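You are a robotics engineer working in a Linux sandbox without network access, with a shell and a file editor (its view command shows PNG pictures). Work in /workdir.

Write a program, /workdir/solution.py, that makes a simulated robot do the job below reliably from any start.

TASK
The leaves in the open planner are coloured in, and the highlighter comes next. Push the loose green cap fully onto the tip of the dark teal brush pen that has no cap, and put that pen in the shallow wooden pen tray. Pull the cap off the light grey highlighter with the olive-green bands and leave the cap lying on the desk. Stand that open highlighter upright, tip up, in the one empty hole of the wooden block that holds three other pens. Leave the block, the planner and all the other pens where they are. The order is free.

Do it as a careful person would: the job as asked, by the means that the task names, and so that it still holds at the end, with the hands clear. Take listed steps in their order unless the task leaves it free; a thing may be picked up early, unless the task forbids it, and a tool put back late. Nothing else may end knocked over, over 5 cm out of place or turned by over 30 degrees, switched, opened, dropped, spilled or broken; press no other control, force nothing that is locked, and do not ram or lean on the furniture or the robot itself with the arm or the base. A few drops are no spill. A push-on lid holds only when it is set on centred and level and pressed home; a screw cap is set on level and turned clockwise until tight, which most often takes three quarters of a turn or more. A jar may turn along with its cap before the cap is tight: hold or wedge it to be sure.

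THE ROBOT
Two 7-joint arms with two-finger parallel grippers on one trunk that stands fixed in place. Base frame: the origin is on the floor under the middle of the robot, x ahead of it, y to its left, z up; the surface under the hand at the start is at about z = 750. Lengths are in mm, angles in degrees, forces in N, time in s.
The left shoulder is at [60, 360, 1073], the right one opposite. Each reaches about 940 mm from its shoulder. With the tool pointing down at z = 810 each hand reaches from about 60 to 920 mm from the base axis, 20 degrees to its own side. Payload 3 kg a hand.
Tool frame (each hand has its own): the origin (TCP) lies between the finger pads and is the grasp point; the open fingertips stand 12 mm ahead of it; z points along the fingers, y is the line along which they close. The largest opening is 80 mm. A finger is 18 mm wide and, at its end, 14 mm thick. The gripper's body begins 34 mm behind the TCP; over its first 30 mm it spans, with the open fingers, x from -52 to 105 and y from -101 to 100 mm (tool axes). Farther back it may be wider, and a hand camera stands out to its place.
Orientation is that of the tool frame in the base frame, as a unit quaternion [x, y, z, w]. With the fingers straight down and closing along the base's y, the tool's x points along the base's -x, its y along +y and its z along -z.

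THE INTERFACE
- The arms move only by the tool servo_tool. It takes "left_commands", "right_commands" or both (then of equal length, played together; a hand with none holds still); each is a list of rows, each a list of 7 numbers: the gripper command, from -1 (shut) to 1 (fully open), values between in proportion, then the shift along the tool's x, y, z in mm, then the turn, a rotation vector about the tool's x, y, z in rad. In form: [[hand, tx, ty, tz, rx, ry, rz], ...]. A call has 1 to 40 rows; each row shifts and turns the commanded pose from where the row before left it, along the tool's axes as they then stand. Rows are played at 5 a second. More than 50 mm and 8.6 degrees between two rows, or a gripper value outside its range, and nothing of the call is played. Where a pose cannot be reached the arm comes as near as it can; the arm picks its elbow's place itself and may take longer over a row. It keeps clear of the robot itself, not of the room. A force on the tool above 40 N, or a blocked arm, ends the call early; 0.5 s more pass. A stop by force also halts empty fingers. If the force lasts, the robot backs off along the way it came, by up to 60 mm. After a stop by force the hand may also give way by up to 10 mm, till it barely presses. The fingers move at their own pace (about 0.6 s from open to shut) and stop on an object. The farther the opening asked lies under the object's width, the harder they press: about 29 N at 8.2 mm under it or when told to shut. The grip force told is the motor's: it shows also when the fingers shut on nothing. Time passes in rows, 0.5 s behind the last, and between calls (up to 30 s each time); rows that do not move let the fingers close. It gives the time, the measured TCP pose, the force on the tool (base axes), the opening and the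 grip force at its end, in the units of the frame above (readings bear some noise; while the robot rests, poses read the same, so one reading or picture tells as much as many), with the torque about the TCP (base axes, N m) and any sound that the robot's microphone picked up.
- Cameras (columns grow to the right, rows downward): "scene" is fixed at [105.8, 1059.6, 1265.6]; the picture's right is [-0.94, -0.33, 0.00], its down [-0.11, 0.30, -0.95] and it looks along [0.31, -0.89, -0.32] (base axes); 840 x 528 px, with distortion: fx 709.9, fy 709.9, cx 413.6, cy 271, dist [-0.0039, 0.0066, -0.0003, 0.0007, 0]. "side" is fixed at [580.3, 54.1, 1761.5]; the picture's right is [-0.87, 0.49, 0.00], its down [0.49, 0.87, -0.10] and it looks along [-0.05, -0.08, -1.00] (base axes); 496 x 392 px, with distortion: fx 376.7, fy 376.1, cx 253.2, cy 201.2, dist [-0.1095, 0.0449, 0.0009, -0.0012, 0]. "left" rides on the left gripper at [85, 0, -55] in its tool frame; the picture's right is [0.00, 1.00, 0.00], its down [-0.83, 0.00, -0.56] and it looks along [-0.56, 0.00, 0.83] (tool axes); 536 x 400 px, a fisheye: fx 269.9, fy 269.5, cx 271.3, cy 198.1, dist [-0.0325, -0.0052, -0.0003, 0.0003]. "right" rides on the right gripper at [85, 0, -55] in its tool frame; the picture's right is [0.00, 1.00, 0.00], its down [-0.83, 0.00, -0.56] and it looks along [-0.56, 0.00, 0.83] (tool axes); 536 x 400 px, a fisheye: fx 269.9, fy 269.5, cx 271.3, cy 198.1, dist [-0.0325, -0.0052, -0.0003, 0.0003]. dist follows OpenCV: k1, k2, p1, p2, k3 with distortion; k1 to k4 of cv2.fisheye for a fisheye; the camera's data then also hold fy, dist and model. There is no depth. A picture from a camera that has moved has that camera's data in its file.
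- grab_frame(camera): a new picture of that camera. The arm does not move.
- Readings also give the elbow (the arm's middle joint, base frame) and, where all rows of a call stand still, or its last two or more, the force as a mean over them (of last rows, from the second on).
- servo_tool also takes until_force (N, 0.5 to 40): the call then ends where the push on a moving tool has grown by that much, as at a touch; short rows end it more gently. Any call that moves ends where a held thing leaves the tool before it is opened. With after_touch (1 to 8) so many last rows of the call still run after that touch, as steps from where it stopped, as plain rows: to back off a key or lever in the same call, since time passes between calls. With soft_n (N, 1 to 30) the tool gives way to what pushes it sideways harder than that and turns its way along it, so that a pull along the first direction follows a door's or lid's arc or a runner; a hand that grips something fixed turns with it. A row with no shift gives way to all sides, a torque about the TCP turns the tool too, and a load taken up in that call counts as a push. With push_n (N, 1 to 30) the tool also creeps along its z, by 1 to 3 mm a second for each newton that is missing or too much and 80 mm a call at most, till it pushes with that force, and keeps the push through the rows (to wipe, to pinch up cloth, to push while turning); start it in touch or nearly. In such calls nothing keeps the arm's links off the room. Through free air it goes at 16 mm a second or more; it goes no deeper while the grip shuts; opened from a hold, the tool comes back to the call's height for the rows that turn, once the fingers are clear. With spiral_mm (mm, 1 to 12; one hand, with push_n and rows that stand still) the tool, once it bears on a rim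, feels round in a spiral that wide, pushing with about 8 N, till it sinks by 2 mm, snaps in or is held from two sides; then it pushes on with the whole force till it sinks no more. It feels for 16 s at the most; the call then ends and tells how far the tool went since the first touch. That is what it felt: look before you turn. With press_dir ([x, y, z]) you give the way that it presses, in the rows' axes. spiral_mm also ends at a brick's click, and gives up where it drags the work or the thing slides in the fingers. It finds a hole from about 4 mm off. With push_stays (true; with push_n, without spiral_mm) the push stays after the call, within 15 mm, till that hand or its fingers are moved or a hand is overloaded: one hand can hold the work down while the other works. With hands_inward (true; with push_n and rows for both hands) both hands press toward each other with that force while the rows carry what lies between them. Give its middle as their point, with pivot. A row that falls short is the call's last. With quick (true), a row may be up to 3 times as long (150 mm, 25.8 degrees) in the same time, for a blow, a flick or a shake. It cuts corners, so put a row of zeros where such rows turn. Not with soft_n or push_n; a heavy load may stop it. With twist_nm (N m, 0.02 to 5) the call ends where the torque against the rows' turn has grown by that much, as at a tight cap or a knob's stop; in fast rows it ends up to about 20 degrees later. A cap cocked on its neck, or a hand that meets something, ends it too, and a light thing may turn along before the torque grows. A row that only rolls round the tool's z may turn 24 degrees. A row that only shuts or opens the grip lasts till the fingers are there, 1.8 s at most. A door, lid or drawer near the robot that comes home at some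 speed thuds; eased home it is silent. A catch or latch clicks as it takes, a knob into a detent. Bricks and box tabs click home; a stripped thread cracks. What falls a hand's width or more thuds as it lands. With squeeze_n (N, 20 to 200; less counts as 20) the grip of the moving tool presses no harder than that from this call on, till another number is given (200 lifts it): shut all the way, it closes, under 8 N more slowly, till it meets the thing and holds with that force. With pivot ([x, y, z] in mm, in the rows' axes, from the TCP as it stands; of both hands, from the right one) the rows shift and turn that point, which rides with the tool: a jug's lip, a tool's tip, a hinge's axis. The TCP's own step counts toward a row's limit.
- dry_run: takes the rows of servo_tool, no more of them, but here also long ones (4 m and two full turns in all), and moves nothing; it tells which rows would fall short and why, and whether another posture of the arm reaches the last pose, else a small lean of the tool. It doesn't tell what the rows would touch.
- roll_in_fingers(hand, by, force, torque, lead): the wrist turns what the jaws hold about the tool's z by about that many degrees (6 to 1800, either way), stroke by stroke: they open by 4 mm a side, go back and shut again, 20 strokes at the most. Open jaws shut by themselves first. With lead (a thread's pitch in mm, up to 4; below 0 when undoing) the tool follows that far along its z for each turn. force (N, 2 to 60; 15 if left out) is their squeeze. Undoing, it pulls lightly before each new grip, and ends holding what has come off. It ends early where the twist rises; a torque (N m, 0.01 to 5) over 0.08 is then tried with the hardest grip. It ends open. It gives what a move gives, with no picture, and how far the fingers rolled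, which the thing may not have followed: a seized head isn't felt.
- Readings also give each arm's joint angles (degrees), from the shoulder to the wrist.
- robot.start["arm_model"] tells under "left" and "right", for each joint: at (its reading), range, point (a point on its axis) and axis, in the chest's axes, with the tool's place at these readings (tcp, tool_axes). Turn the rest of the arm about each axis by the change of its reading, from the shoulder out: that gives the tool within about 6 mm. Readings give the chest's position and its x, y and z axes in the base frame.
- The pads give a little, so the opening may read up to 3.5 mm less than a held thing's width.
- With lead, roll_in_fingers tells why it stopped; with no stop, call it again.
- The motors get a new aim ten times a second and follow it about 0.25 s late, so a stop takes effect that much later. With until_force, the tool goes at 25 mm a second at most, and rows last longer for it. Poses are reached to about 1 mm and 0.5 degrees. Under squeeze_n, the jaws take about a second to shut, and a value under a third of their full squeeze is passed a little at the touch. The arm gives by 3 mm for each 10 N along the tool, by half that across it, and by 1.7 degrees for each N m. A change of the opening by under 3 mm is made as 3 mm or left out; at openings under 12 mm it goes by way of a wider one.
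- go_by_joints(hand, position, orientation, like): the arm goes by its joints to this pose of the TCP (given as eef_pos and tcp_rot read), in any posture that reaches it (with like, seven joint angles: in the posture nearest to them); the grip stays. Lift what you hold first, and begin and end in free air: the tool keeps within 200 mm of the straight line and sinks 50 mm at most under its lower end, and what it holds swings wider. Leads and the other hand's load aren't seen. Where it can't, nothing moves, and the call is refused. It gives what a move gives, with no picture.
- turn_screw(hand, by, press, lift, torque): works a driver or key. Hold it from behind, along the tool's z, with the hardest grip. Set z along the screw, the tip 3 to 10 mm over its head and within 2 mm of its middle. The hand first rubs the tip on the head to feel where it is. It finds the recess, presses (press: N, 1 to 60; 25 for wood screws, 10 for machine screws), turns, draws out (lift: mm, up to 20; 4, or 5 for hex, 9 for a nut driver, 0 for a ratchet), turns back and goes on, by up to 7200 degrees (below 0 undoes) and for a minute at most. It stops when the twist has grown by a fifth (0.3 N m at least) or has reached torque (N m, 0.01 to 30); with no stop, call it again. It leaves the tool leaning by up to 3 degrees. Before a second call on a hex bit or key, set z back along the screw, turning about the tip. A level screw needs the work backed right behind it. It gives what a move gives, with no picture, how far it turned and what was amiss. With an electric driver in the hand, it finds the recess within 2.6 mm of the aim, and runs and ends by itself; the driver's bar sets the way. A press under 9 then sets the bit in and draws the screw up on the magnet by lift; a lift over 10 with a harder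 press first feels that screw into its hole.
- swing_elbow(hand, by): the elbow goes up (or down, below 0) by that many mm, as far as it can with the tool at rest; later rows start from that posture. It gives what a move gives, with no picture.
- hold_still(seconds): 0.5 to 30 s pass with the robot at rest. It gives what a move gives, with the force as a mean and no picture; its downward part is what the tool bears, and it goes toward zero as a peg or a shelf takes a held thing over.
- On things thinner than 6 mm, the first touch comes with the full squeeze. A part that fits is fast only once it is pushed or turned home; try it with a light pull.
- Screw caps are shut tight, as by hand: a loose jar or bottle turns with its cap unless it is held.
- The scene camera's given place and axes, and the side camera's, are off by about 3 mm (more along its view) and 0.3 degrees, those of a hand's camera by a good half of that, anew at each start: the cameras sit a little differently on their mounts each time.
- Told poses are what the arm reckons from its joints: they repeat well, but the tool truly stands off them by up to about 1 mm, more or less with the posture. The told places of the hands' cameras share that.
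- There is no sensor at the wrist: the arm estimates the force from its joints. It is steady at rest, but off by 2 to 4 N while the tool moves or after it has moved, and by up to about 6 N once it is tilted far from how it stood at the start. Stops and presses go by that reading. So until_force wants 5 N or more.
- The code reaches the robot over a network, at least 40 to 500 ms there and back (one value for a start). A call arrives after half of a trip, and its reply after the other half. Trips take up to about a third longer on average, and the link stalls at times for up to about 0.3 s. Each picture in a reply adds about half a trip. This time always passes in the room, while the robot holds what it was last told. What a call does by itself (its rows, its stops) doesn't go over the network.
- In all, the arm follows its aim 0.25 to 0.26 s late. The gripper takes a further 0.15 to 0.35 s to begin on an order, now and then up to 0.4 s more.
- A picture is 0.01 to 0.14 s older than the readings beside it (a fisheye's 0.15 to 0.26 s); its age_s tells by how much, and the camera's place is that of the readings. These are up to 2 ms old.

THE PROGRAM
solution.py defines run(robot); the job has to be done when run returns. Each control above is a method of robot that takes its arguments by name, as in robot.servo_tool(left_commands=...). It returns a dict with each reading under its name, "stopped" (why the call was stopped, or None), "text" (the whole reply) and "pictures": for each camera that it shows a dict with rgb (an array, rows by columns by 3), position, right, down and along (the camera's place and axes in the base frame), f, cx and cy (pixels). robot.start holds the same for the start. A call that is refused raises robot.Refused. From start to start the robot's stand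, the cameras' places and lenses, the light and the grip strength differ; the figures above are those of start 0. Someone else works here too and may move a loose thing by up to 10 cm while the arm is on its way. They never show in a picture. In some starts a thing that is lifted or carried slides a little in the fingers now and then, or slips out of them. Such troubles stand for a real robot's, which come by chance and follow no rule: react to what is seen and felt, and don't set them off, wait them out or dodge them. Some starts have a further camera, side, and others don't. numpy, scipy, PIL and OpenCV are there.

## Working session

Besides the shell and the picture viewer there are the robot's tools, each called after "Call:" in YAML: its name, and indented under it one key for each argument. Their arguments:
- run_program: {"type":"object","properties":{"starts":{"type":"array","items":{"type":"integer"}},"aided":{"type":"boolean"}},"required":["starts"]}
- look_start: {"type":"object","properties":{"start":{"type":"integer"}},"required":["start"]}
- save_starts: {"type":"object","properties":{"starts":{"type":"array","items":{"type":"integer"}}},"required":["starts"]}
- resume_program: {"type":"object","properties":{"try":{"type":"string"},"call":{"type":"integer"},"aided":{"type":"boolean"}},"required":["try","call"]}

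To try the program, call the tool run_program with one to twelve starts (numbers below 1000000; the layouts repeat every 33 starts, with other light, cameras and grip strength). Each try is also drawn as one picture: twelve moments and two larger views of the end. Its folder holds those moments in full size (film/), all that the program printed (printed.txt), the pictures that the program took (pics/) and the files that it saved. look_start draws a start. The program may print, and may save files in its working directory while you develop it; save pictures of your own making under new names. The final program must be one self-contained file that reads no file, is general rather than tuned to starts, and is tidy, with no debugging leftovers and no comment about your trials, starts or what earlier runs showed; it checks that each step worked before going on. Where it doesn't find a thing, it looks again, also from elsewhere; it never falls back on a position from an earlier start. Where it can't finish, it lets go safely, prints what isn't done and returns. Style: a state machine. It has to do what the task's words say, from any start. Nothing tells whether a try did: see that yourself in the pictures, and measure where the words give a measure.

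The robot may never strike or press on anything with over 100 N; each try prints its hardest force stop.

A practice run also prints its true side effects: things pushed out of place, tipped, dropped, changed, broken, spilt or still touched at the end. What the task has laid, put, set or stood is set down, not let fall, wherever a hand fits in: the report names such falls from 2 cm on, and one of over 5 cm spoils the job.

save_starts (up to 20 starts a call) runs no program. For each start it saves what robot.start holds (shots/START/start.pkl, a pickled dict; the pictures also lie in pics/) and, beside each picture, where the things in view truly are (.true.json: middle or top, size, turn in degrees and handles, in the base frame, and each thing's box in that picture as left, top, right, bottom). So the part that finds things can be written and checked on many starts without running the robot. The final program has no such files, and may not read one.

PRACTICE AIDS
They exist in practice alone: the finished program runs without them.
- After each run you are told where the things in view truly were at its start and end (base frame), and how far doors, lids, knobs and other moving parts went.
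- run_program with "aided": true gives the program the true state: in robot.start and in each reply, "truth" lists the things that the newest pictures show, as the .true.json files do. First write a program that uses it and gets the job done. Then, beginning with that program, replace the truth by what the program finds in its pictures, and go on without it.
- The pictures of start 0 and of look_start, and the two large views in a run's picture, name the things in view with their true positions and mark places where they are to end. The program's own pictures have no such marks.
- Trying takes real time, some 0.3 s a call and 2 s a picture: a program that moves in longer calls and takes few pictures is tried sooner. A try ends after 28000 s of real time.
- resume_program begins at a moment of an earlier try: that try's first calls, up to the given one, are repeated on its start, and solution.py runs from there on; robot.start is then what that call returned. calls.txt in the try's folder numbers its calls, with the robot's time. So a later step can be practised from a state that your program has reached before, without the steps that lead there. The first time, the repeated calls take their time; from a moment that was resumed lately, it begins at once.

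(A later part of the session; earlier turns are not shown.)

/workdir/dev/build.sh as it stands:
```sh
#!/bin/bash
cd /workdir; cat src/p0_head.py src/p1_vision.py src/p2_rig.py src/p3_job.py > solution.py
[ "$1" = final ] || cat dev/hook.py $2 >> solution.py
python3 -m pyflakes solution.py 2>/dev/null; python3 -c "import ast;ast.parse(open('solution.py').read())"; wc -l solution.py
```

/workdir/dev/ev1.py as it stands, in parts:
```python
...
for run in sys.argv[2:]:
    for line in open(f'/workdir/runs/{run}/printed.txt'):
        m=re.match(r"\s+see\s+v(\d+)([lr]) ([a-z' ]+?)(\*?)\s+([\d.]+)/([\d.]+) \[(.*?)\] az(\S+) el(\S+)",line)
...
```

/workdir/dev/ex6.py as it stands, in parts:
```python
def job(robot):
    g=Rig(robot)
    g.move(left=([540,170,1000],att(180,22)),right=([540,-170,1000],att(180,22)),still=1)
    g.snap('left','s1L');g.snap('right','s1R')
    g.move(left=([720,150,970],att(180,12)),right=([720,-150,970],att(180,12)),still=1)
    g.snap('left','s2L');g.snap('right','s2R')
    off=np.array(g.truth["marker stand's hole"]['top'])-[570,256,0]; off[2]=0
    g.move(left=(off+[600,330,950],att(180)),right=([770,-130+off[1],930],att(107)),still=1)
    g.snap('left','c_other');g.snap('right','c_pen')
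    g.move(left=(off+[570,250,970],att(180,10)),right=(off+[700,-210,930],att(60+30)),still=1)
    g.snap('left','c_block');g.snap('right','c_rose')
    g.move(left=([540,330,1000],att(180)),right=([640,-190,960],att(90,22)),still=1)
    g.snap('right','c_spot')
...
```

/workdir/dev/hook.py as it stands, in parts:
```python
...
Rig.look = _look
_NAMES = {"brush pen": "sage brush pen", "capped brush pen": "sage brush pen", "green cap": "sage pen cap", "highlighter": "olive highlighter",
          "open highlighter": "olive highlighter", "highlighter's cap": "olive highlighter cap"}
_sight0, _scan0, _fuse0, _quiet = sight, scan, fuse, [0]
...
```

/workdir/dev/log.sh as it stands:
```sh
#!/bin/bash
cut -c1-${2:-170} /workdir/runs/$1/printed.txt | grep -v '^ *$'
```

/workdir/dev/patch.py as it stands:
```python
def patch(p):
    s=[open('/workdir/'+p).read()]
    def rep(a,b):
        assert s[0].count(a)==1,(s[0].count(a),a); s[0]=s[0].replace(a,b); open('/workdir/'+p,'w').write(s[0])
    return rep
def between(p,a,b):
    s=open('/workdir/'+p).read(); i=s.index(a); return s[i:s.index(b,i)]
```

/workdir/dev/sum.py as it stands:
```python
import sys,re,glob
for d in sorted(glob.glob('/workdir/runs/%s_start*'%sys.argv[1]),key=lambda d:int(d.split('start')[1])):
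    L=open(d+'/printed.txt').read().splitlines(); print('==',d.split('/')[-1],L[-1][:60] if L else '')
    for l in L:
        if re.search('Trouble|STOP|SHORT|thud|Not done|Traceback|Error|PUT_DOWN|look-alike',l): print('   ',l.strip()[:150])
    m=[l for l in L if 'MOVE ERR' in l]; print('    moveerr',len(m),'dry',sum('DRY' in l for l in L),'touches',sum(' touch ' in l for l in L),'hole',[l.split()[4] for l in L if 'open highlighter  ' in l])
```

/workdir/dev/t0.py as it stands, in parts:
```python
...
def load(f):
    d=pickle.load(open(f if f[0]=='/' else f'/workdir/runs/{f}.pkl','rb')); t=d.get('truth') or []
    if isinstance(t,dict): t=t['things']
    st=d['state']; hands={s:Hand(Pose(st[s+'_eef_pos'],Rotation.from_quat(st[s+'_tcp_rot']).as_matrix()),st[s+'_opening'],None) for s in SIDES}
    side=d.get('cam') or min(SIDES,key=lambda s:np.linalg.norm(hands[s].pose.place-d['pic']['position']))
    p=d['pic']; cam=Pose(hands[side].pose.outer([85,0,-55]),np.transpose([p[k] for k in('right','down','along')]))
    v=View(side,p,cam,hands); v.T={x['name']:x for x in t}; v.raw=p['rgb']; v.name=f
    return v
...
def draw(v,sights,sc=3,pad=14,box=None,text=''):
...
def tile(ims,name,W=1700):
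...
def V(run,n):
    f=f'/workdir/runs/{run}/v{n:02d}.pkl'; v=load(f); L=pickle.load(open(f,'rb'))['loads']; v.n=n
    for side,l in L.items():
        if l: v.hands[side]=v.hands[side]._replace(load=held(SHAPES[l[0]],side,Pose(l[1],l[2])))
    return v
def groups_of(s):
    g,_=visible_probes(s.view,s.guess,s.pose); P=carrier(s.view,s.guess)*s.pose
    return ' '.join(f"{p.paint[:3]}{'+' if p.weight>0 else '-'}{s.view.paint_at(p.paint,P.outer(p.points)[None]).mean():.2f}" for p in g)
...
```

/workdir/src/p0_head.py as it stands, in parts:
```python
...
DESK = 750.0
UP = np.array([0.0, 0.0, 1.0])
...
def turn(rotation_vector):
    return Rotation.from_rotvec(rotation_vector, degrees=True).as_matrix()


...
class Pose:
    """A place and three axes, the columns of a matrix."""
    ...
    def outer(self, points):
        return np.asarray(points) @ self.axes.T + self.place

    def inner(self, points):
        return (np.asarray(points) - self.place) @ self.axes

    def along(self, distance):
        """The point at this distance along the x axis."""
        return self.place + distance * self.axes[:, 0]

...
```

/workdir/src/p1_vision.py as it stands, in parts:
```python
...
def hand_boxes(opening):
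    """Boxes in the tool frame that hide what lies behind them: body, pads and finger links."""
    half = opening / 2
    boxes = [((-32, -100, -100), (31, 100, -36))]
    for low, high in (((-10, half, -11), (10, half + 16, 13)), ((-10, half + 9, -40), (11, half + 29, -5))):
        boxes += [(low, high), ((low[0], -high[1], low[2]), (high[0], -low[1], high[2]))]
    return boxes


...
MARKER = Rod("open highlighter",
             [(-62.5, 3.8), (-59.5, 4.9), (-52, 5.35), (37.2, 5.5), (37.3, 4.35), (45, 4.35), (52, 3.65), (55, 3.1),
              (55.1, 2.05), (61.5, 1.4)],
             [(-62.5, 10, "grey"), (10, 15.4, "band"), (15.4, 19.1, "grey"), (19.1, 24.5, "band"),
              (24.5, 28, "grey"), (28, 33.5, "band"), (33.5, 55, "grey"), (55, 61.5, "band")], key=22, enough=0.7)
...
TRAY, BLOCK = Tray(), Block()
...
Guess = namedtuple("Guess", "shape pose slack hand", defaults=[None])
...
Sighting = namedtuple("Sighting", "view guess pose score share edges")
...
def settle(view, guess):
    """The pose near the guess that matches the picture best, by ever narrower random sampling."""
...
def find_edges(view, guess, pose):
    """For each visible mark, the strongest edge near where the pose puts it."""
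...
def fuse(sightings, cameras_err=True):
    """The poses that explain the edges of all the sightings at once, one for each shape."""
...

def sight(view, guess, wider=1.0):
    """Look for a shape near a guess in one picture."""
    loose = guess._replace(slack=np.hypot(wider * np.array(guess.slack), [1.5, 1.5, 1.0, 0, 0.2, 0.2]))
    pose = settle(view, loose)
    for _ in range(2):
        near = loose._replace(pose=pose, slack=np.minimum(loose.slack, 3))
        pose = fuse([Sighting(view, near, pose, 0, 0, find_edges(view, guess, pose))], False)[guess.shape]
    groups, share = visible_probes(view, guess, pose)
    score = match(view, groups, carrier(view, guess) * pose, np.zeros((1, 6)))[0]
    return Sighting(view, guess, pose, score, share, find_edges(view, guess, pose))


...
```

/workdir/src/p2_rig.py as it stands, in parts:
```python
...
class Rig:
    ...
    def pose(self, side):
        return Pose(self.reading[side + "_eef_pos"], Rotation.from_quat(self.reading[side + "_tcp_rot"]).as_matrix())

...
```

```bash
cd /workdir && python3 dev/sum.py 020; dev/log.sh 020_start9 150 | sed -n '/MATE/,$p' | grep -v 'scan '; grep -h 'MOVE ERR' runs/020_*/printed.txt | cut -c1-170
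```

```text
== 020_start9 END 358.8 c157 {'mate': 1, 'stand': 1} ['lay_cap', 'mate', '
    heard: thud
    73.9 c34 STOP stopped in row 12 (left hand): the held thing left the tool; the commanded pose is now the measured one [[-1.2, -0.2, 1.7], [-0.1, 3.2, 
    Trouble while trying to set the green cap on the brush pen: the left hand has lost its load
    Trouble while trying to stand the highlighter in the block: the highlighter does not go into the hole
    moveerr 2 dry 1 touches 14 hole ['0.76/1.0']
== 020_start36 END 291.6 c126 {} ['lay_cap', 'mate', 'press', 'stand', 'sto
    moveerr 0 dry 1 touches 12 hole ['0.70/1.0']
== 020_start37 END 308.4 c124 {} ['lay_cap', 'mate', 'press', 'stand', 'sto
    moveerr 3 dry 0 touches 12 hole ['0.65/1.0']
== 020_start38 END 275.1 c125 {} ['lay_cap', 'mate', 'press', 'stand', 'sto
    moveerr 0 dry 0 touches 12 hole ['0.74/1.0']
 73.9 c33 MATE
    spot 0.0 [ 640. -250.  750.] az180 el0
       heard: thud
        73.9 c34 STOP stopped in row 12 (left hand): the held thing left the tool; the commanded pose is now the measured one [[-1.2, -0.2, 1.7], [-0.
Trouble while trying to set the green cap on the brush pen: the left hand has lost its load
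 77.3 c34 RECOVER
     79.2 c35 jaws left 13 12.9 0.0
 83.7 c36 FETCH green cap left
    see  v13l green cap         0.99/1.0 [707.9  59.8 763.9] az90 el3 err[ 1.9 -1.2 -4.1]
    see  v14l green cap         0.97/1.0 [707.4  58.5 765.8] az89 el2 err[ 1.4 -2.5 -2.2]
    see  v15l green cap         0.93/1.0 [707.6  58.9 766.3] az89 el3 err[ 1.6 -2.1 -1.7]
    100.9 c45 touch left True at [707.6  62.6 775.7] off [-0.  -1.4 10.5]
    102.8 c46 jaws left 0 11.9 31.1
    see  v16l green cap*        0.97/0.2 [-2.8  1.   7.5] az-0 el-0 err[ 1.4 -1.3  0.4]
    fuse green cap [-3.5  0.2  7.2] az-0 el-0  err[ 0.6 -2.   0.8]
104.6 c48 MATE
    spot 0.0 [ 640. -250.  750.] az180 el0
    see  v17r brush pen*        0.98/0.5 [-34.5  -2.   10.2] az0 el0 err[-0.3  3.9 -4.1]
    fuse brush pen [-34.2  -0.7   9.9] az0 el0  err[ 0.7  3.  -3.7]
    120.5 c53 touch right True at [ 635.5 -259.   870.2] off [-0.1  0.   7.1]
    see  v18l green cap*        0.96/0.3 [1.  0.1 8.3] az-0 el-0 err[0.5 5.7 2.7]
    see  v18l brush pen*        0.97/0.4 [-31.3  -0.7   7.1] az-1 el0 err[-0.4  0.7 -1.1]
    see  v19r green cap*        0.67/0.8 [-10.   -0.7   4.9] az0 el2 err[ 1.3  9.1 -8.2]
    see  v19r brush pen*        0.97/0.5 [-34.3  -2.   10.6] az0 el-0 err[ 0.2  4.3 -4.1]
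    fuse green cap [-7.9 -0.4  5.9] az0 el1  err[ 1.   8.2 -6.1]
    fuse brush pen [-31.6  -1.2   8.7] az0 el-0  err[-0.1  2.3 -1.4]
    see  v20l green cap*        0.95/0.4 [-2.8  1.2 14.7] az0 el1 err[-0.6 -0.9 -1.3]
    see  v20l brush pen*        0.86/0.1 [-30.2  -0.7   8.6] az0 el-1 err[0.3 1.9 0. ]
    see  v20l brush pen*        0.81/0.1 [-30.6  -0.7  18.2] az0 el-9 err[ 5.  10.2 -0.4]
    see  v20l brush pen*        0.87/0.1 [-30.7  -0.5   9.1] az0 el-2 err[ 0.7  2.2 -0.5]
    see  v20l brush pen*        0.00/0.0 [-30.7  -0.2   2.1] az0 el14 err[-2.5 -4.  -0.5]
    see  v21r green cap*        0.97/0.6 [-5.4  0.1  9.9] az-0 el-0 err[ 0.5  3.9 -2.9]
    see  v21r brush pen*        0.98/0.5 [-34.4  -2.   10.2] az0 el0 err[-0.   3.9 -4.1]
    fuse green cap [-3.5  0.3 11.2] az-0 el-1  err[ 0.3  2.6 -0.9]
    fuse brush pen [-32.1  -1.    9.7] az-0 el-0  err[ 0.6  3.  -1.8]
    136.4 c62 touch left False at [ 639.1 -239.8  947.9] off [ 0.  -0.2 -0.2]
    142.1 c63 touch left True at [ 639.6 -239.3  918.5] off [ 0.2 -0.   5.3]
    143.8 c64 jaws left 23 23.1 0.1
145.6 c65 PRESS
    147.5 c66 jaws left 0 0.0 23.2
    152.3 c68 touch left True at [ 638.7 -249.8  949.3] off [-0.2  0.1  8.5]
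       heard: snap
    156.1 c69 touch left True at [ 639.  -249.8  948. ] off [ 0.3  0.  26.7]
    see  v22r capped brush pen* 0.74/0.5 [-36.7  -2.   10.8] az0 el-0 err[-0.1  4.9 -6.3]
    see  v22r brush pen*        0.35/0.3 [-33.7  -1.9   5.8] az0 el-7 err[-2.6  0.5 -3.3]
161.7 c72 STOW
    see  v23r pen tray          0.88/1.0 [ 502.1 -151.7  745.7] az180 el0
    see  v24r pen tray          0.86/0.8 [ 503.5 -151.   746.1] az180 el0
    see  v24r capped brush pen* 0.96/0.5 [-33.5  -2.   11.9] az0 el-1 err[ 3.6 -0.7 -2.9]
    fuse pen tray [ 501.1 -149.8  745.7] az-180 el0 
    fuse capped brush pen [-31.4  -0.3  10.6] az-0 el-1  err[ 1.1  0.4 -1.6]
    182.3 c79 touch right True at [ 475.9 -228.2  769.5] off [0.4 0.1 9.9]
    185.5 c81 jaws right 22 22.0 0.1
    see  v25r capped brush pen  0.89/1.0 [ 507.3 -221.4  757.2] az-166 el-1 err[ 2.3 -1.4 -3.8]
    see  v25r pen tray          0.83/1.0 [ 502.6 -151.3  746. ] az180 el0
189.7 c84 FETCH highlighter left
    see  v26l highlighter       0.94/1.0 [468.8 100.4 753.8] az-180 el1 err[ 0.8  0.4 -2.2]
    see  v27l highlighter       0.93/1.0 [469.5 100.8 755.7] az180 el0 err[ 1.5  0.8 -0.3]
    see  v28l highlighter       0.92/1.0 [469.6 100.8 755.3] az180 el-0 err[ 1.6  0.8 -0.7]
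    215.1 c94 touch left True at [451.8 100.9 762.3] off [0.2 0.  7.4]
    217.0 c95 jaws left 0 10.1 31.3
    see  v29l highlighter*      0.94/0.5 [-18.2   1.2   7.1] az0 el0 err[1.5 1.3 0.4]
    fuse highlighter [-18.1   0.2   7.3] az0 el-0  err[1.4 0.4 0.2]
219.0 c97 UNCAP
    spot 0.0 [ 640. -250.  750.] az180 el0
    see  v30l highlighter*      0.88/0.5 [-18.1   0.8   7.2] az0 el-0 err[-0.3 -1.1 -1.9]
    fuse highlighter [-18.1   0.4   7.3] az0 el-0  err[ 0.1 -1.2 -1.9]
    see  v31l highlighter*      0.89/0.5 [-17.1   1.2   6.8] az0 el-1 err[-0.8 -0.2 -0.1]
    see  v32r highlighter*      0.68/0.7 [-19.3   3.2   3.2] az-0 el-0 err[-2.8  3.3 -2.3]
    fuse highlighter [-18.    0.9   6. ] az-0 el0  err[-0.6  0.5 -1. ]
    237.5 c105 jaws right 0 12.2 31.2
       heard: pop
    see  v33l highlighter*      0.61/0.3 [-33.5   1.2   5.1] az-0 el1 err[ -1.2   1.3 -16.8]
    see  v33l open highlighter* 0.80/0.4 [-16.6   1.2   6.4] az0 el-1 err[-1.1 -0.   0.1]
242.5 c108 LAY_CAP
    spot 0.0 [ 640. -250.  750.] az180 el0
    see  v35r highlighter's cap* 0.95/0.5 [-1.3 -0.8  8.5] az1 el-1 err[ 2.7 -0.2 -3.3]
    fuse highlighter's cap [-0.2 -0.2  6.6] az0 el-2  err[ 2.   0.4 -1.2]
    spot 36.0 [ 640. -250.  750.] az100 el0
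    268.1 c116 touch right True at [ 639.6 -250.4  762.7] off [-0.3 -0.   8.4]
    271.2 c118 jaws right 25 25.2 0.0
    see  v36r highlighter's cap 0.89/1.0 [ 646.2 -246.6  753.4] az-77 el2 err[ 2.2  2.4 -1.6]
275.4 c121 STAND
    290.9 c124 MOVE ERR right [457.6 204.1 972.5] [-1.9 -0.5 -2. ] 0.5 [47.2, 22.4, 8.7, 111.0, -42.7, 26.7, 64.7]
    see  v37r wooden block      0.95/1.0 [573.9 217.3 749. ] az89 el-0
    see  v38l open highlighter* 0.71/0.4 [-19.1   1.    8.8] az0 el-2 err[-0.9 -1.5 -2.9]
    fuse open highlighter [-20.    1.    7.3] az0 el0  err[-0.8 -0.  -3.8]
    see  v40r wooden block      0.96/1.0 [574.  217.5 748.6] az90 el-0
    see  v39l open highlighter* 0.77/0.4 [-19.6   1.4   8.5] az-0 el-1 err[-1.1 -1.7 -3.3]
    see  v40r open highlighter* 0.79/0.8 [-16.6  -2.6   7.3] az1 el0 err[ 2.9 -0.6 -0.3]
    fuse wooden block [572.6 218.1 749. ] az90 el-0 
    fuse open highlighter [-17.    0.7   7.5] az-0 el-0  err[-0.4 -0.8 -0.7]
    see  v42r wooden block      0.95/0.9 [573.9 217.4 748.8] az90 el-0
    see  v41l open highlighter* 0.83/0.4 [-16.6   1.2   6.2] az0 el-0 err[-1.   0.5  0.1]
    see  v42r open highlighter* 0.74/0.8 [-17.6  -1.2   8.4] az0 el0 err[ 1.4 -1.6 -0.8]
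    fuse wooden block [571.3 217.6 749. ] az90 el-0 
    fuse open highlighter [-18.3   0.6   7.9] az0 el0  err[-0.4 -1.1 -1.5]
    305.8 c135 touch left True at [572.6 264.9 886.5] off [0.5 0.2 4.8]
Trouble while trying to stand the highlighter in the block: the highlighter does not go into the hole
307.4 c136 RECOVER
315.1 c138 STAND
    322.5 c140 MOVE ERR right [457.9 204.8 972. ] [ 1.4  0.6 -2. ] 0.3 [46.8, 23.0, 9.0, 110.3, -43.6, 26.8, 65.6]
    see  v43r wooden block      0.95/1.0 [573.9 217.8 748.8] az90 el-0
    see  v44l open highlighter* 0.71/0.5 [-20.4   0.9   9. ] az0 el-0 err[-0.8 -1.8 -4.3]
    fuse open highlighter [-20.4   0.6   8.4] az0 el1  err[-0.5 -1.1 -4.3]
    see  v46r wooden block      0.95/1.0 [574.3 217.1 748.5] az90 el-0
    see  v45l open highlighter* 0.78/0.4 [-19.9   1.2   8.6] az-0 el-0 err[-0.8 -1.8 -3.6]
    see  v46r open highlighter* 0.79/0.8 [-16.4  -2.8   8.1] az0 el0 err[ 3.2 -1.3 -0.1]
    fuse wooden block [572.3 218.1 748.8] az90 el-0 
    fuse open highlighter [-17.    0.4   8.1] az0 el-0  err[ 0.  -1.3 -0.7]
    see  v48r wooden block      0.95/0.9 [574.1 217.1 748.7] az90 el-0
    see  v47l open highlighter* 0.82/0.4 [-17.5   1.2   6.9] az0 el-0 err[-1.2 -0.3 -0.9]
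    see  v48r open highlighter* 0.75/0.8 [-17.4  -1.3   8.5] az0 el0 err[ 1.3 -1.9 -0.8]
    fuse wooden block [571.5 216.9 748.8] az90 el-0 
    fuse open highlighter [-18.4   0.3   8.4] az0 el-0  err[-0.2 -1.8 -1.8]
    338.1 c151 touch left False at [571.7 264.3 881.8] off [-0.2 -0.3  0.2]
    345.8 c152 touch left True at [571.9 264.  832.3] off [ 0.  -0.5  3.7]
    347.5 c153 jaws left 23 23.1 0.0
    see  v49r open highlighter  0.76/1.0 [574.9 256.2 815.6] az23 el88 err[ 2.9 -0.8 -0.4]
349.6 c155 WITHDRAW
END 358.8 c157 {'mate': 1, 'stand': 1} ['lay_cap', 'mate', 'press', 'stand', 'stow', 'uncap', 'withdraw']
    139.8 c55 MOVE ERR left [ 690.  100. 1010.] [-1.1  0.7  2.2] 0.5 [-14.1, 35.5, 23.4, 102.2, 83.9, 76.6, 44.9]
    211.6 c83 MOVE ERR left [ 639.1 -244.1  875.3] [-1.9 -1.   1.4] 0.5 [16.7, 68.6, 34.0, 69.1, 91.6, 47.4, 37.2]
    270.3 c107 MOVE ERR right [404.6 151.3 972.8] [ 1.4  0.9 -2.5] 0.5 [43.6, 12.5, 12.4, 125.3, -48.4, 23.8, 72.2]
    290.9 c124 MOVE ERR right [457.6 204.1 972.5] [-1.9 -0.5 -2. ] 0.5 [47.2, 22.4, 8.7, 111.0, -42.7, 26.7, 64.7]
    322.5 c140 MOVE ERR right [457.9 204.8 972. ] [ 1.4  0.6 -2. ] 0.3 [46.8, 23.0, 9.0, 110.3, -43.6, 26.8, 65.6]
```

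```bash
cd /workdir && python3 - <<'E'
exec(open('/workdir/dev/t0.py').read())
ims=[]
B=Pose((570,217,750),turn(90*UP))
for n in (39,41,42):
    v=V('020_start9',n); l=v.hands['left'].load
    s=sight(v,l); b=sight(v,Guess(BLOCK,B,BLOCK.slack)); print(n,b.pose.place,round(b.score,2),round(b.share,2),len(b.edges.points),groups_of(b))
    ims.append(draw(v,[s,b],sc=3,box=(190,200,350,400) if n<42 else (150,60,400,300),text=f'{n}'))
tile(ims,'a',1800)
E
```

```text
39 [568.65 217.51 750.16] 0.92 0.04 0 pal+0.91 woo+1.00
41 [568.98 225.9  749.6 ] 0.57 0.04 2 pal+0.00 pal+0.92 woo+1.00
42 [572.22 217.3  749.46] 0.95 0.89 27 dar+1.00 dar+1.00 pal+1.00 thi+1.00 tea-0.00 edg+0.99 edg+0.98 pal+0.86 woo+0.81
```

View /workdir/view/a.png

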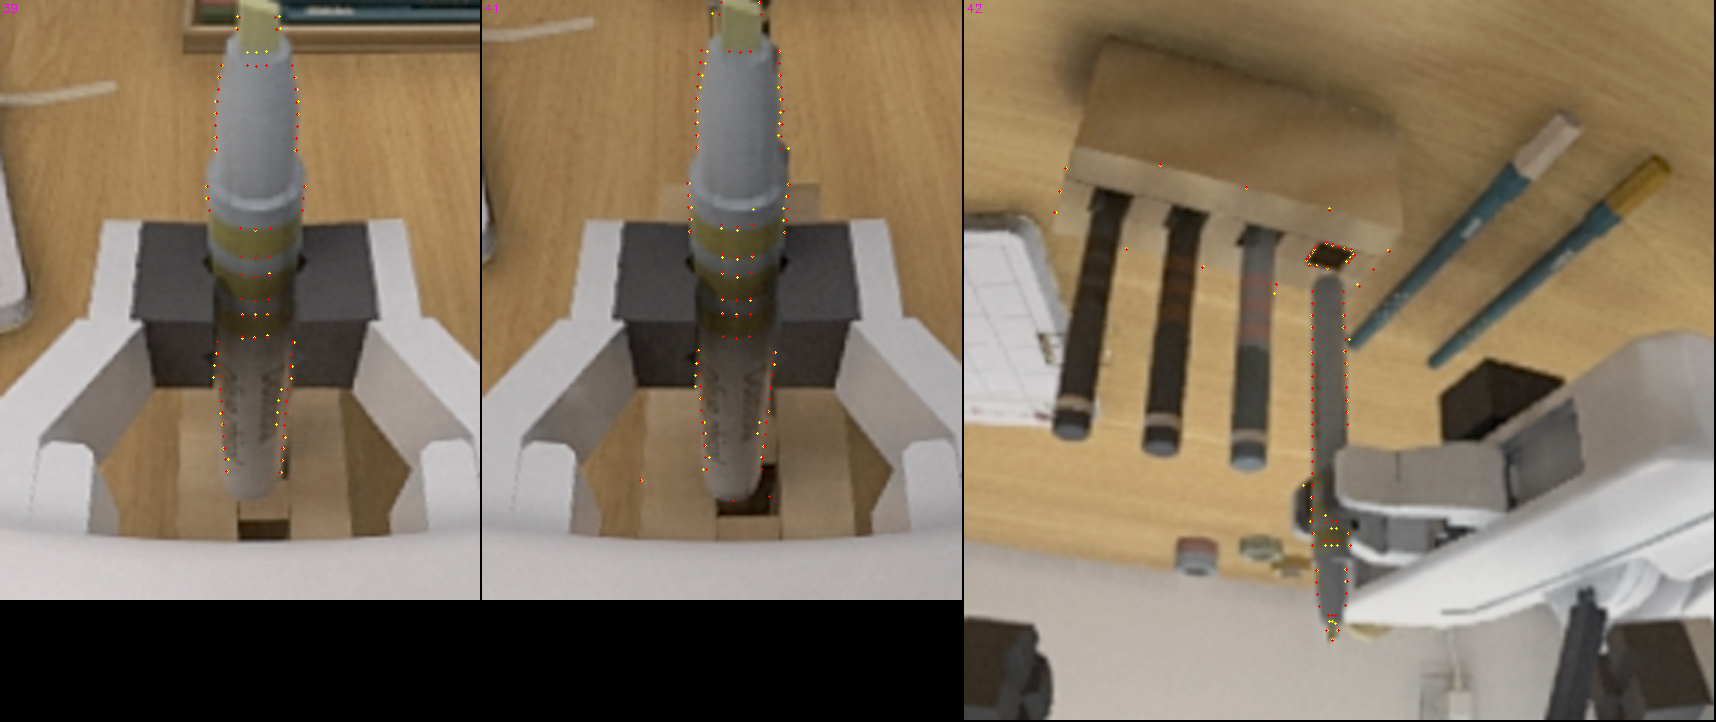

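```bash
cd /workdir && python3 - <<'E'
exec(open('/workdir/dev/t0.py').read())
ims=[]
for run,n in (('020_start9',22),('020_start9',24),('020_start36',18),('020_start37',18),('020_start38',18),('019_start27',18)):
    v=V(run,n); guess=v.hands['right'].load
    loose = guess._replace(slack=np.hypot(np.array(guess.slack), [1.5, 1.5, 1.0, 0, 0.2, 0.2]))
    pose=settle(v,loose); print(run,n,'guess',guess.pose.place,'true',v.hands['right'].pose.inner(v.T['sage brush pen']['centre']),'settle',pose.place,pose.axes[:,0])
    ims.append(draw(v,[Sighting(v,guess,pose,0,0,find_edges(v,guess,pose))],sc=2,box=(200,40,340,330),text=f'{n}'))
    for _ in range(2):
        near = loose._replace(pose=pose, slack=np.minimum(loose.slack, 3))
        e=find_edges(v, guess, pose)
        pose = fuse([Sighting(v, near, pose, 0, 0, e)], False)[guess.shape]
        print('    fuse',pose.place,pose.axes[:,0],'n',len(e.points),'endw',e.weights[~e.outward])
    ims.append(draw(v,[Sighting(v,guess,pose,0,0,find_edges(v,guess,pose))],sc=2,box=(200,40,340,330),text=f'{n}'))
tile(ims,'a',1700)
E
```

```text
020_start9 22 guess [-32.07  -0.99   9.73] true [-30.43   0.55   6.67] settle [-35.79  -1.57  11.66] [ 1.   -0.    0.04]
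    fuse [-36.96  -1.01  11.09] [1.   0.   0.01] n 101 endw [0.75 0.75 0.75 0.56 0.56 0.56]
    fuse [-36.39  -1.04  10.67] [ 1.    0.   -0.01] n 98 endw [0.76 0.76 0.76 0.57 0.53 0.56]
020_start9 24 guess [-32.07  -0.99   9.73] true [-30.21  -0.41   8.99] settle [-32.72  -0.96   9.66] [ 1.   -0.   -0.01]
    fuse [-32.83  -1.13  10.77] [ 1.    0.   -0.02] n 103 endw [0.85 0.85 0.85 0.49 0.45 0.51]
    fuse [-32.99  -1.17  11.61] [ 1.    0.   -0.02] n 104 endw [0.85 0.85 0.85 0.49 0.44 0.51]
020_start36 18 guess [-34.1   -1.25   8.16] true [-33.31  -0.09   6.83] settle [-34.39  -1.53   7.75] [1.   0.   0.01]
    fuse [-34.48  -1.46   8.04] [ 1.    0.   -0.01] n 101 endw [0.73 0.73 0.73 0.46 0.43 0.43]
    fuse [-34.6   -1.46   8.29] [ 1.    0.   -0.01] n 102 endw [0.74 0.74 0.74 0.46 0.41 0.43]
020_start37 18 guess [-34.59  -0.35   6.82] true [-34.18   0.34   6.03] settle [-35.48  -2.19   7.65] [ 1.   -0.    0.01]
    fuse [-34.83  -2.03   7.56] [ 1.   -0.    0.03] n 98 endw [0.76 0.76 0.76 0.47 0.39 0.45]
    fuse [-34.83  -2.01   7.49] [ 1.   -0.    0.03] n 99 endw [0.76 0.76 0.76 0.47 0.33 0.46]
020_start38 18 guess [-32.61  -0.45   8.35] true [-31.27   0.21   5.47] settle [-34.06  -2.62   7.66] [ 1.   -0.    0.01]
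    fuse [-33.47  -3.03   7.28] [1.   0.   0.02] n 100 endw [0.76 0.76 0.76 0.57 0.47 0.42]
    fuse [-33.37  -3.02   6.87] [1.   0.   0.02] n 102 endw [0.76 0.76 0.76 0.56 0.49 0.42]
019_start27 18 guess [-33.64   0.39   6.43] true [-32.92  -0.03   6.1 ] settle [-33.69  -1.34   7.56] [ 1.   -0.    0.01]
    fuse [-32.44  -1.75   7.65] [1.   0.   0.01] n 98 endw [0.71 0.71 0.71 0.41 0.38 0.38]
    fuse [-32.41  -1.75   7.51] [1.   0.   0.01] n 105 endw [0.72 0.72 0.72 0.42 0.38 0.39]
```

View /workdir/view/a.png

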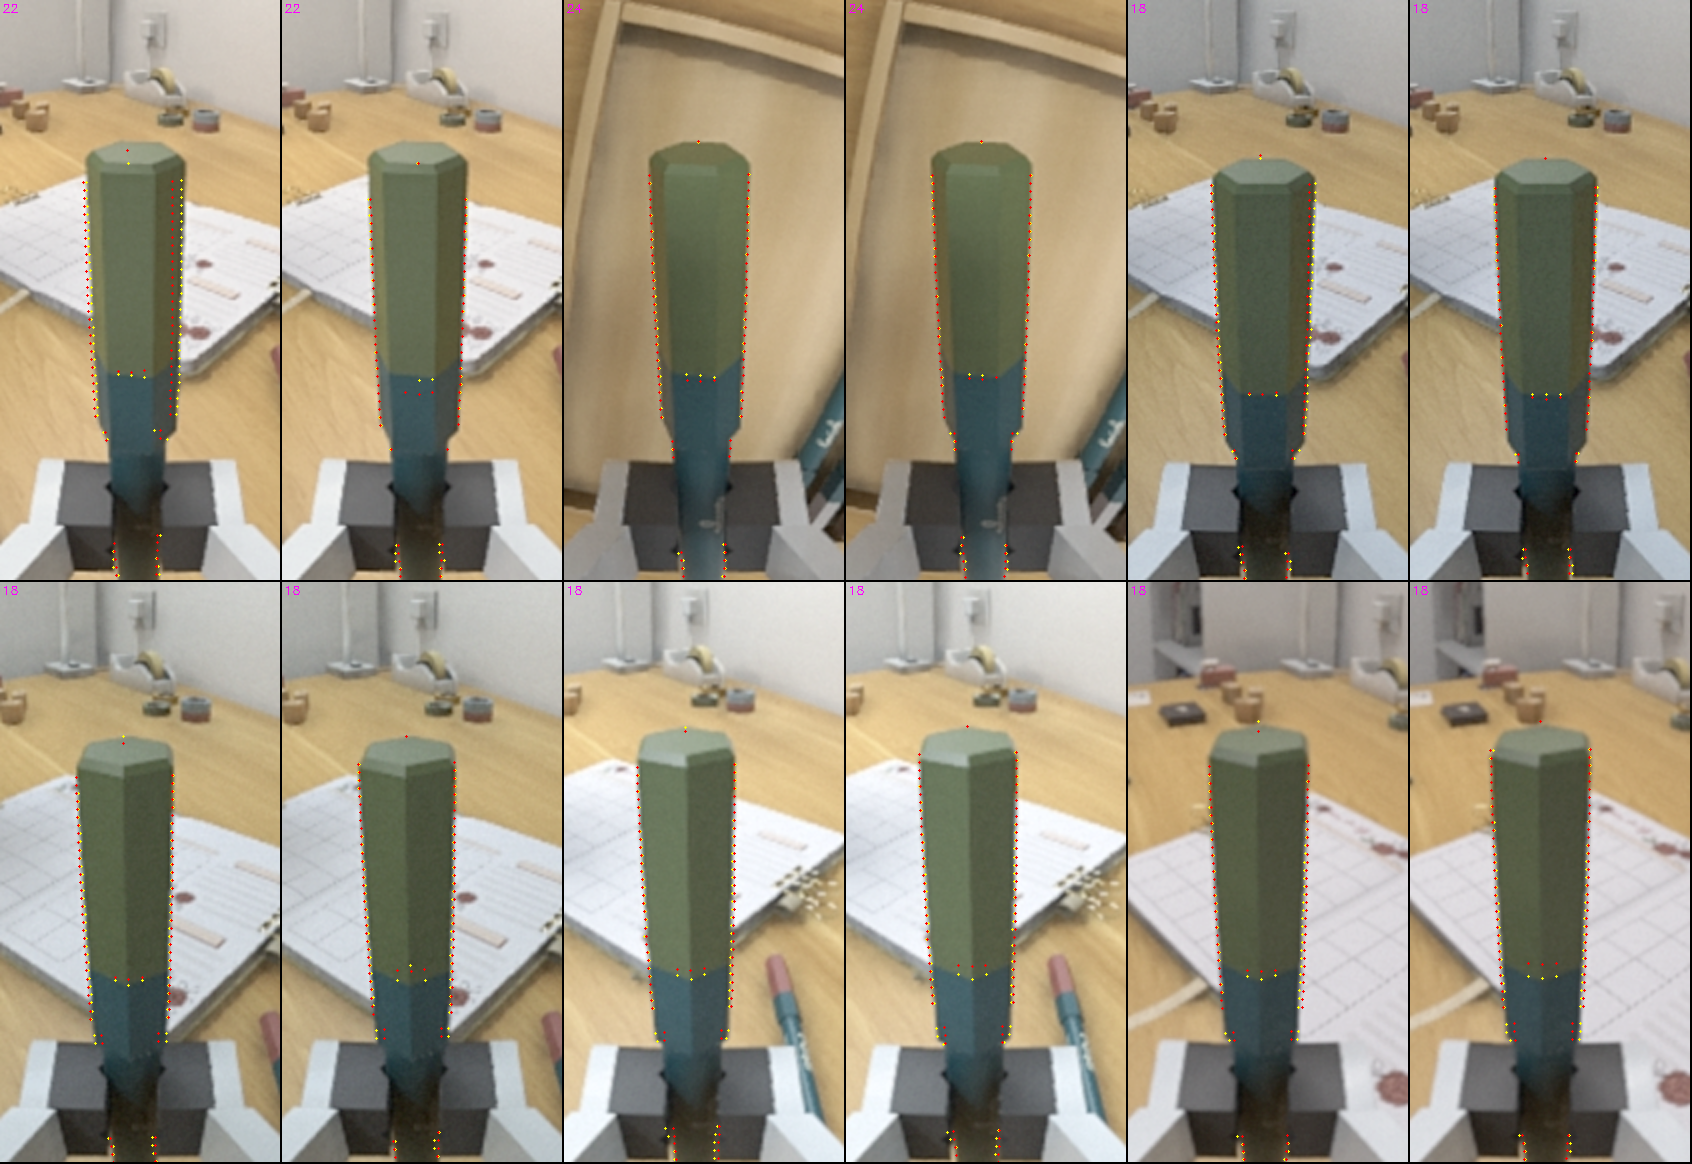

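```bash
cd /workdir && python3 - <<'E'
exec(open('/workdir/dev/patch.py').read())
rep=patch('src/p1_vision.py')
rep('boxes = [((-32, -100, -100), (31, 100, -36))]','boxes = [((-32, -100, -100), (26, 100, -36))]')
rep('''def sight(view, guess, wider=1.0):
    """Look for a shape near a guess in one picture."""
    loose = guess._replace(slack=np.hypot(wider * np.array(guess.slack), [1.5, 1.5, 1.0, 0, 0.2, 0.2]))
    pose = settle(view, loose)
    for _ in range(2):
''','''def sight(view, guess, search=True):
    """Look for a shape near a guess in one picture; without a search, only its edges are followed."""
    loose = guess._replace(slack=np.hypot(guess.slack, [1.5, 1.5, 1.0, 0, 0.2, 0.2]))
    pose = settle(view, loose) if search else guess.pose
    for _ in range(2):
''')
rep=patch('dev/hook.py')
rep('''def sight(view, guess, wider=1.0):
    _quiet[0] += 1; s = _sight0(view, guess, wider)''','''def sight(view, guess, search=True):
    _quiet[0] += 1; s = _sight0(view, guess, search)''')
E
cat > dev/ev2.py <<'E'
# stand: error of the marker's rear end against the hole, by the fused estimate and by the truth
exec(open('/workdir/dev/t0.py').read())
import re
def good(view,load):
    s=sight(view,load); return s if s.score>0.6 and s.share>0.05 else None
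out={}
for run in sys.argv[1:]:
    L=open(f'/workdir/runs/{run}/printed.txt').read(); L=L[L.index(' STAND'):]
    ns=[int(x) for x in re.findall(r'see  v(\d+)r wooden block',L)][:3]
    v0=V(run,ns[0]); B=v0.T['marker stand']; B=Pose((*B['centre'][:2],DESK),turn(B['yaw']*UP))
    for mode in ('old','left','left+z'):
        S=[sight(v0,Guess(BLOCK,B,BLOCK.slack))]; P=S[0].pose; load=V(run,ns[1]).hands['left'].load
        if mode=='left+z': load=load._replace(slack=(3,0.8,3,0,3,0.5))
        for n in ns[1:]:
            vs=[V(run,n-1),V(run,n)]
            S+=filter(None,[sight(vs[1],Guess(BLOCK,P,BLOCK.slack))]+[good(v,load) for v in vs])
            po=fuse(S); P=po[BLOCK]
        if mode!='old':
            s=sight(vs[0],Guess(BLOCK,P,BLOCK.slack),False); po=fuse(S+[s]); P=po[BLOCK]
        M=vs[0].hands['left'].pose*po[MARKER]; t=vs[0].T['olive highlighter']
        est=M.place-P.outer(BLOCK.hole); true=np.array(t['centre'])-B.outer(BLOCK.hole)
        out.setdefault(mode,[]).append(est-true); print(run,mode,est-true,'rear',M.along(MARKER.rear)[:2]-P.outer(BLOCK.hole)[:2],t['tilt'],len(s.edges.points) if mode!='old' else '')
for m,e in out.items(): print(m,np.mean(e,0),np.std(e,0),np.abs(e).max(0))
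E
python3 dev/ev2.py 020_start9 020_start36 020_start37 020_start38 019_start25 019_start27 019_start28 019_start29 019_start30 019_start31 019_start32 019_start34 019_start35
```

```text
Traceback (most recent call last):
  File "/workdir/dev/ev2.py", line 15, in <module>
    vs=[V(run,n-1),V(run,n)]
        ~^^^^^^^^^
  File "<string>", line 61, in V
TypeError: 'Guess' object is not callable
```

```bash
cd /workdir && sed -i 's/\bload=V(run/ld=V(run/; s/load=load._replace/ld=ld._replace/; s/good(v,load) for/good(v,ld) for/' dev/ev2.py && python3 dev/ev2.py 020_start9 020_start36 020_start37 020_start38 019_start25 019_start27 019_start28 019_start29 019_start30 019_start31 019_start32 019_start34 019_start35
```

```text
020_start9 old [-3.05 -2.35  1.36] rear [ 0.15 -0.48] 0 
020_start9 left [-0.33 -1.26  0.83] rear [2.92 0.66] 0 8
020_start9 left+z [-0.31 -1.24  0.88] rear [2.94 0.68] 0 8
020_start36 old [-1.11 -1.95  1.26] rear [0.04 0.38] 0 
020_start36 left [ 0.26 -1.42  0.62] rear [1.4  0.92] 0 7
020_start36 left+z [ 0.36 -1.3   0.44] rear [1.57 0.95] 0 7
020_start37 old [-1.91 -1.58  2.71] rear [-3.04 -1.45] 0 
020_start37 left [-0.12 -0.84  1.8 ] rear [-1.26 -0.69] 0 7
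020_start37 left+z [ 0.46 -0.46  1.02] rear [-0.49 -0.38] 0 8
020_start38 old [0.81 0.   1.07] rear [ 0.64 -0.34] 0 
020_start38 left [ 0.51 -0.16  1.27] rear [ 0.34 -0.5 ] 0 6
020_start38 left+z [ 0.5  -0.16  1.26] rear [ 0.33 -0.49] 0 6
019_start25 old [ 1.81 -0.4   0.68] rear [1.56 0.31] 0 
019_start25 left [ 0.66 -0.88  1.35] rear [ 0.41 -0.17] 0 7
019_start25 left+z [ 0.95 -0.73  1.04] rear [1.01 0.06] 0 6
019_start27 old [ 1.5  -0.45  0.23] rear [ 0.81 -0.51] 0 
019_start27 left [ 0.8  -0.47  0.34] rear [ 0.14 -0.56] 0 12
019_start27 left+z [ 0.78 -0.48  0.34] rear [ 0.1  -0.57] 0 12
019_start28 old [-0.95 -1.73  2.14] rear [0.1  0.03] 0 
019_start28 left [-0.27 -1.47  1.77] rear [0.78 0.3 ] 0 7
019_start28 left+z [-0.3  -1.48  1.77] rear [0.75 0.28] 0 6
019_start29 old [-1.62 -0.88  2.11] rear [0.18 0.46] 0 
019_start29 left [ 0.07 -0.4   1.33] rear [1.89 1.07] 0 11
019_start29 left+z [ 0.06 -0.43  1.33] rear [1.88 1.04] 0 11
019_start30 old [-0.36 -0.79  1.36] rear [1.93 0.1 ] 0 
019_start30 left [-0.07 -0.33  1.03] rear [2.18 0.4 ] 0 12
019_start30 left+z [-0.07 -0.33  1.01] rear [2.21 0.41] 0 12
019_start31 old [-1.32 -1.1   1.31] rear [-0.58 -0.27] 0 
019_start31 left [-0.11 -0.64  0.7 ] rear [0.64 0.21] 0 7
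019_start31 left+z [-0.08 -0.62  0.69] rear [0.66 0.22] 0 7
019_start32 old [ 0.11 -0.42  0.44] rear [0.64 0.51] 0 
019_start32 left [-0.2  -0.32  0.47] rear [0.34 0.53] 0 11
019_start32 left+z [-0.24 -0.33  0.52] rear [0.26 0.49] 0 11
019_start34 old [-0.47 -0.49  1.17] rear [-0.76 -0.34] 1 
019_start34 left [ 0.09 -0.16  0.83] rear [-0.19 -0.04] 1 12
019_start34 left+z [-0.03 -0.31  0.98] rear [-0.34 -0.22] 1 12
019_start35 old [ 0.02 -0.4   2.19] rear [-1.2  -0.33] 0 
019_start35 left [ 0.18 -0.36  2.12] rear [-1.04 -0.28] 0 6
019_start35 left+z [ 0.22 -0.35  2.12] rear [-1.   -0.27] 0 6
old [-0.5  -0.96  1.39] [1.32 0.7  0.7 ] [3.05 2.35 2.71]
left [ 0.11 -0.67  1.11] [0.34 0.45 0.53] [0.8  1.47 2.12]
left+z [ 0.18 -0.63  1.03] [0.39 0.41 0.49] [0.95 1.48 2.12]
```

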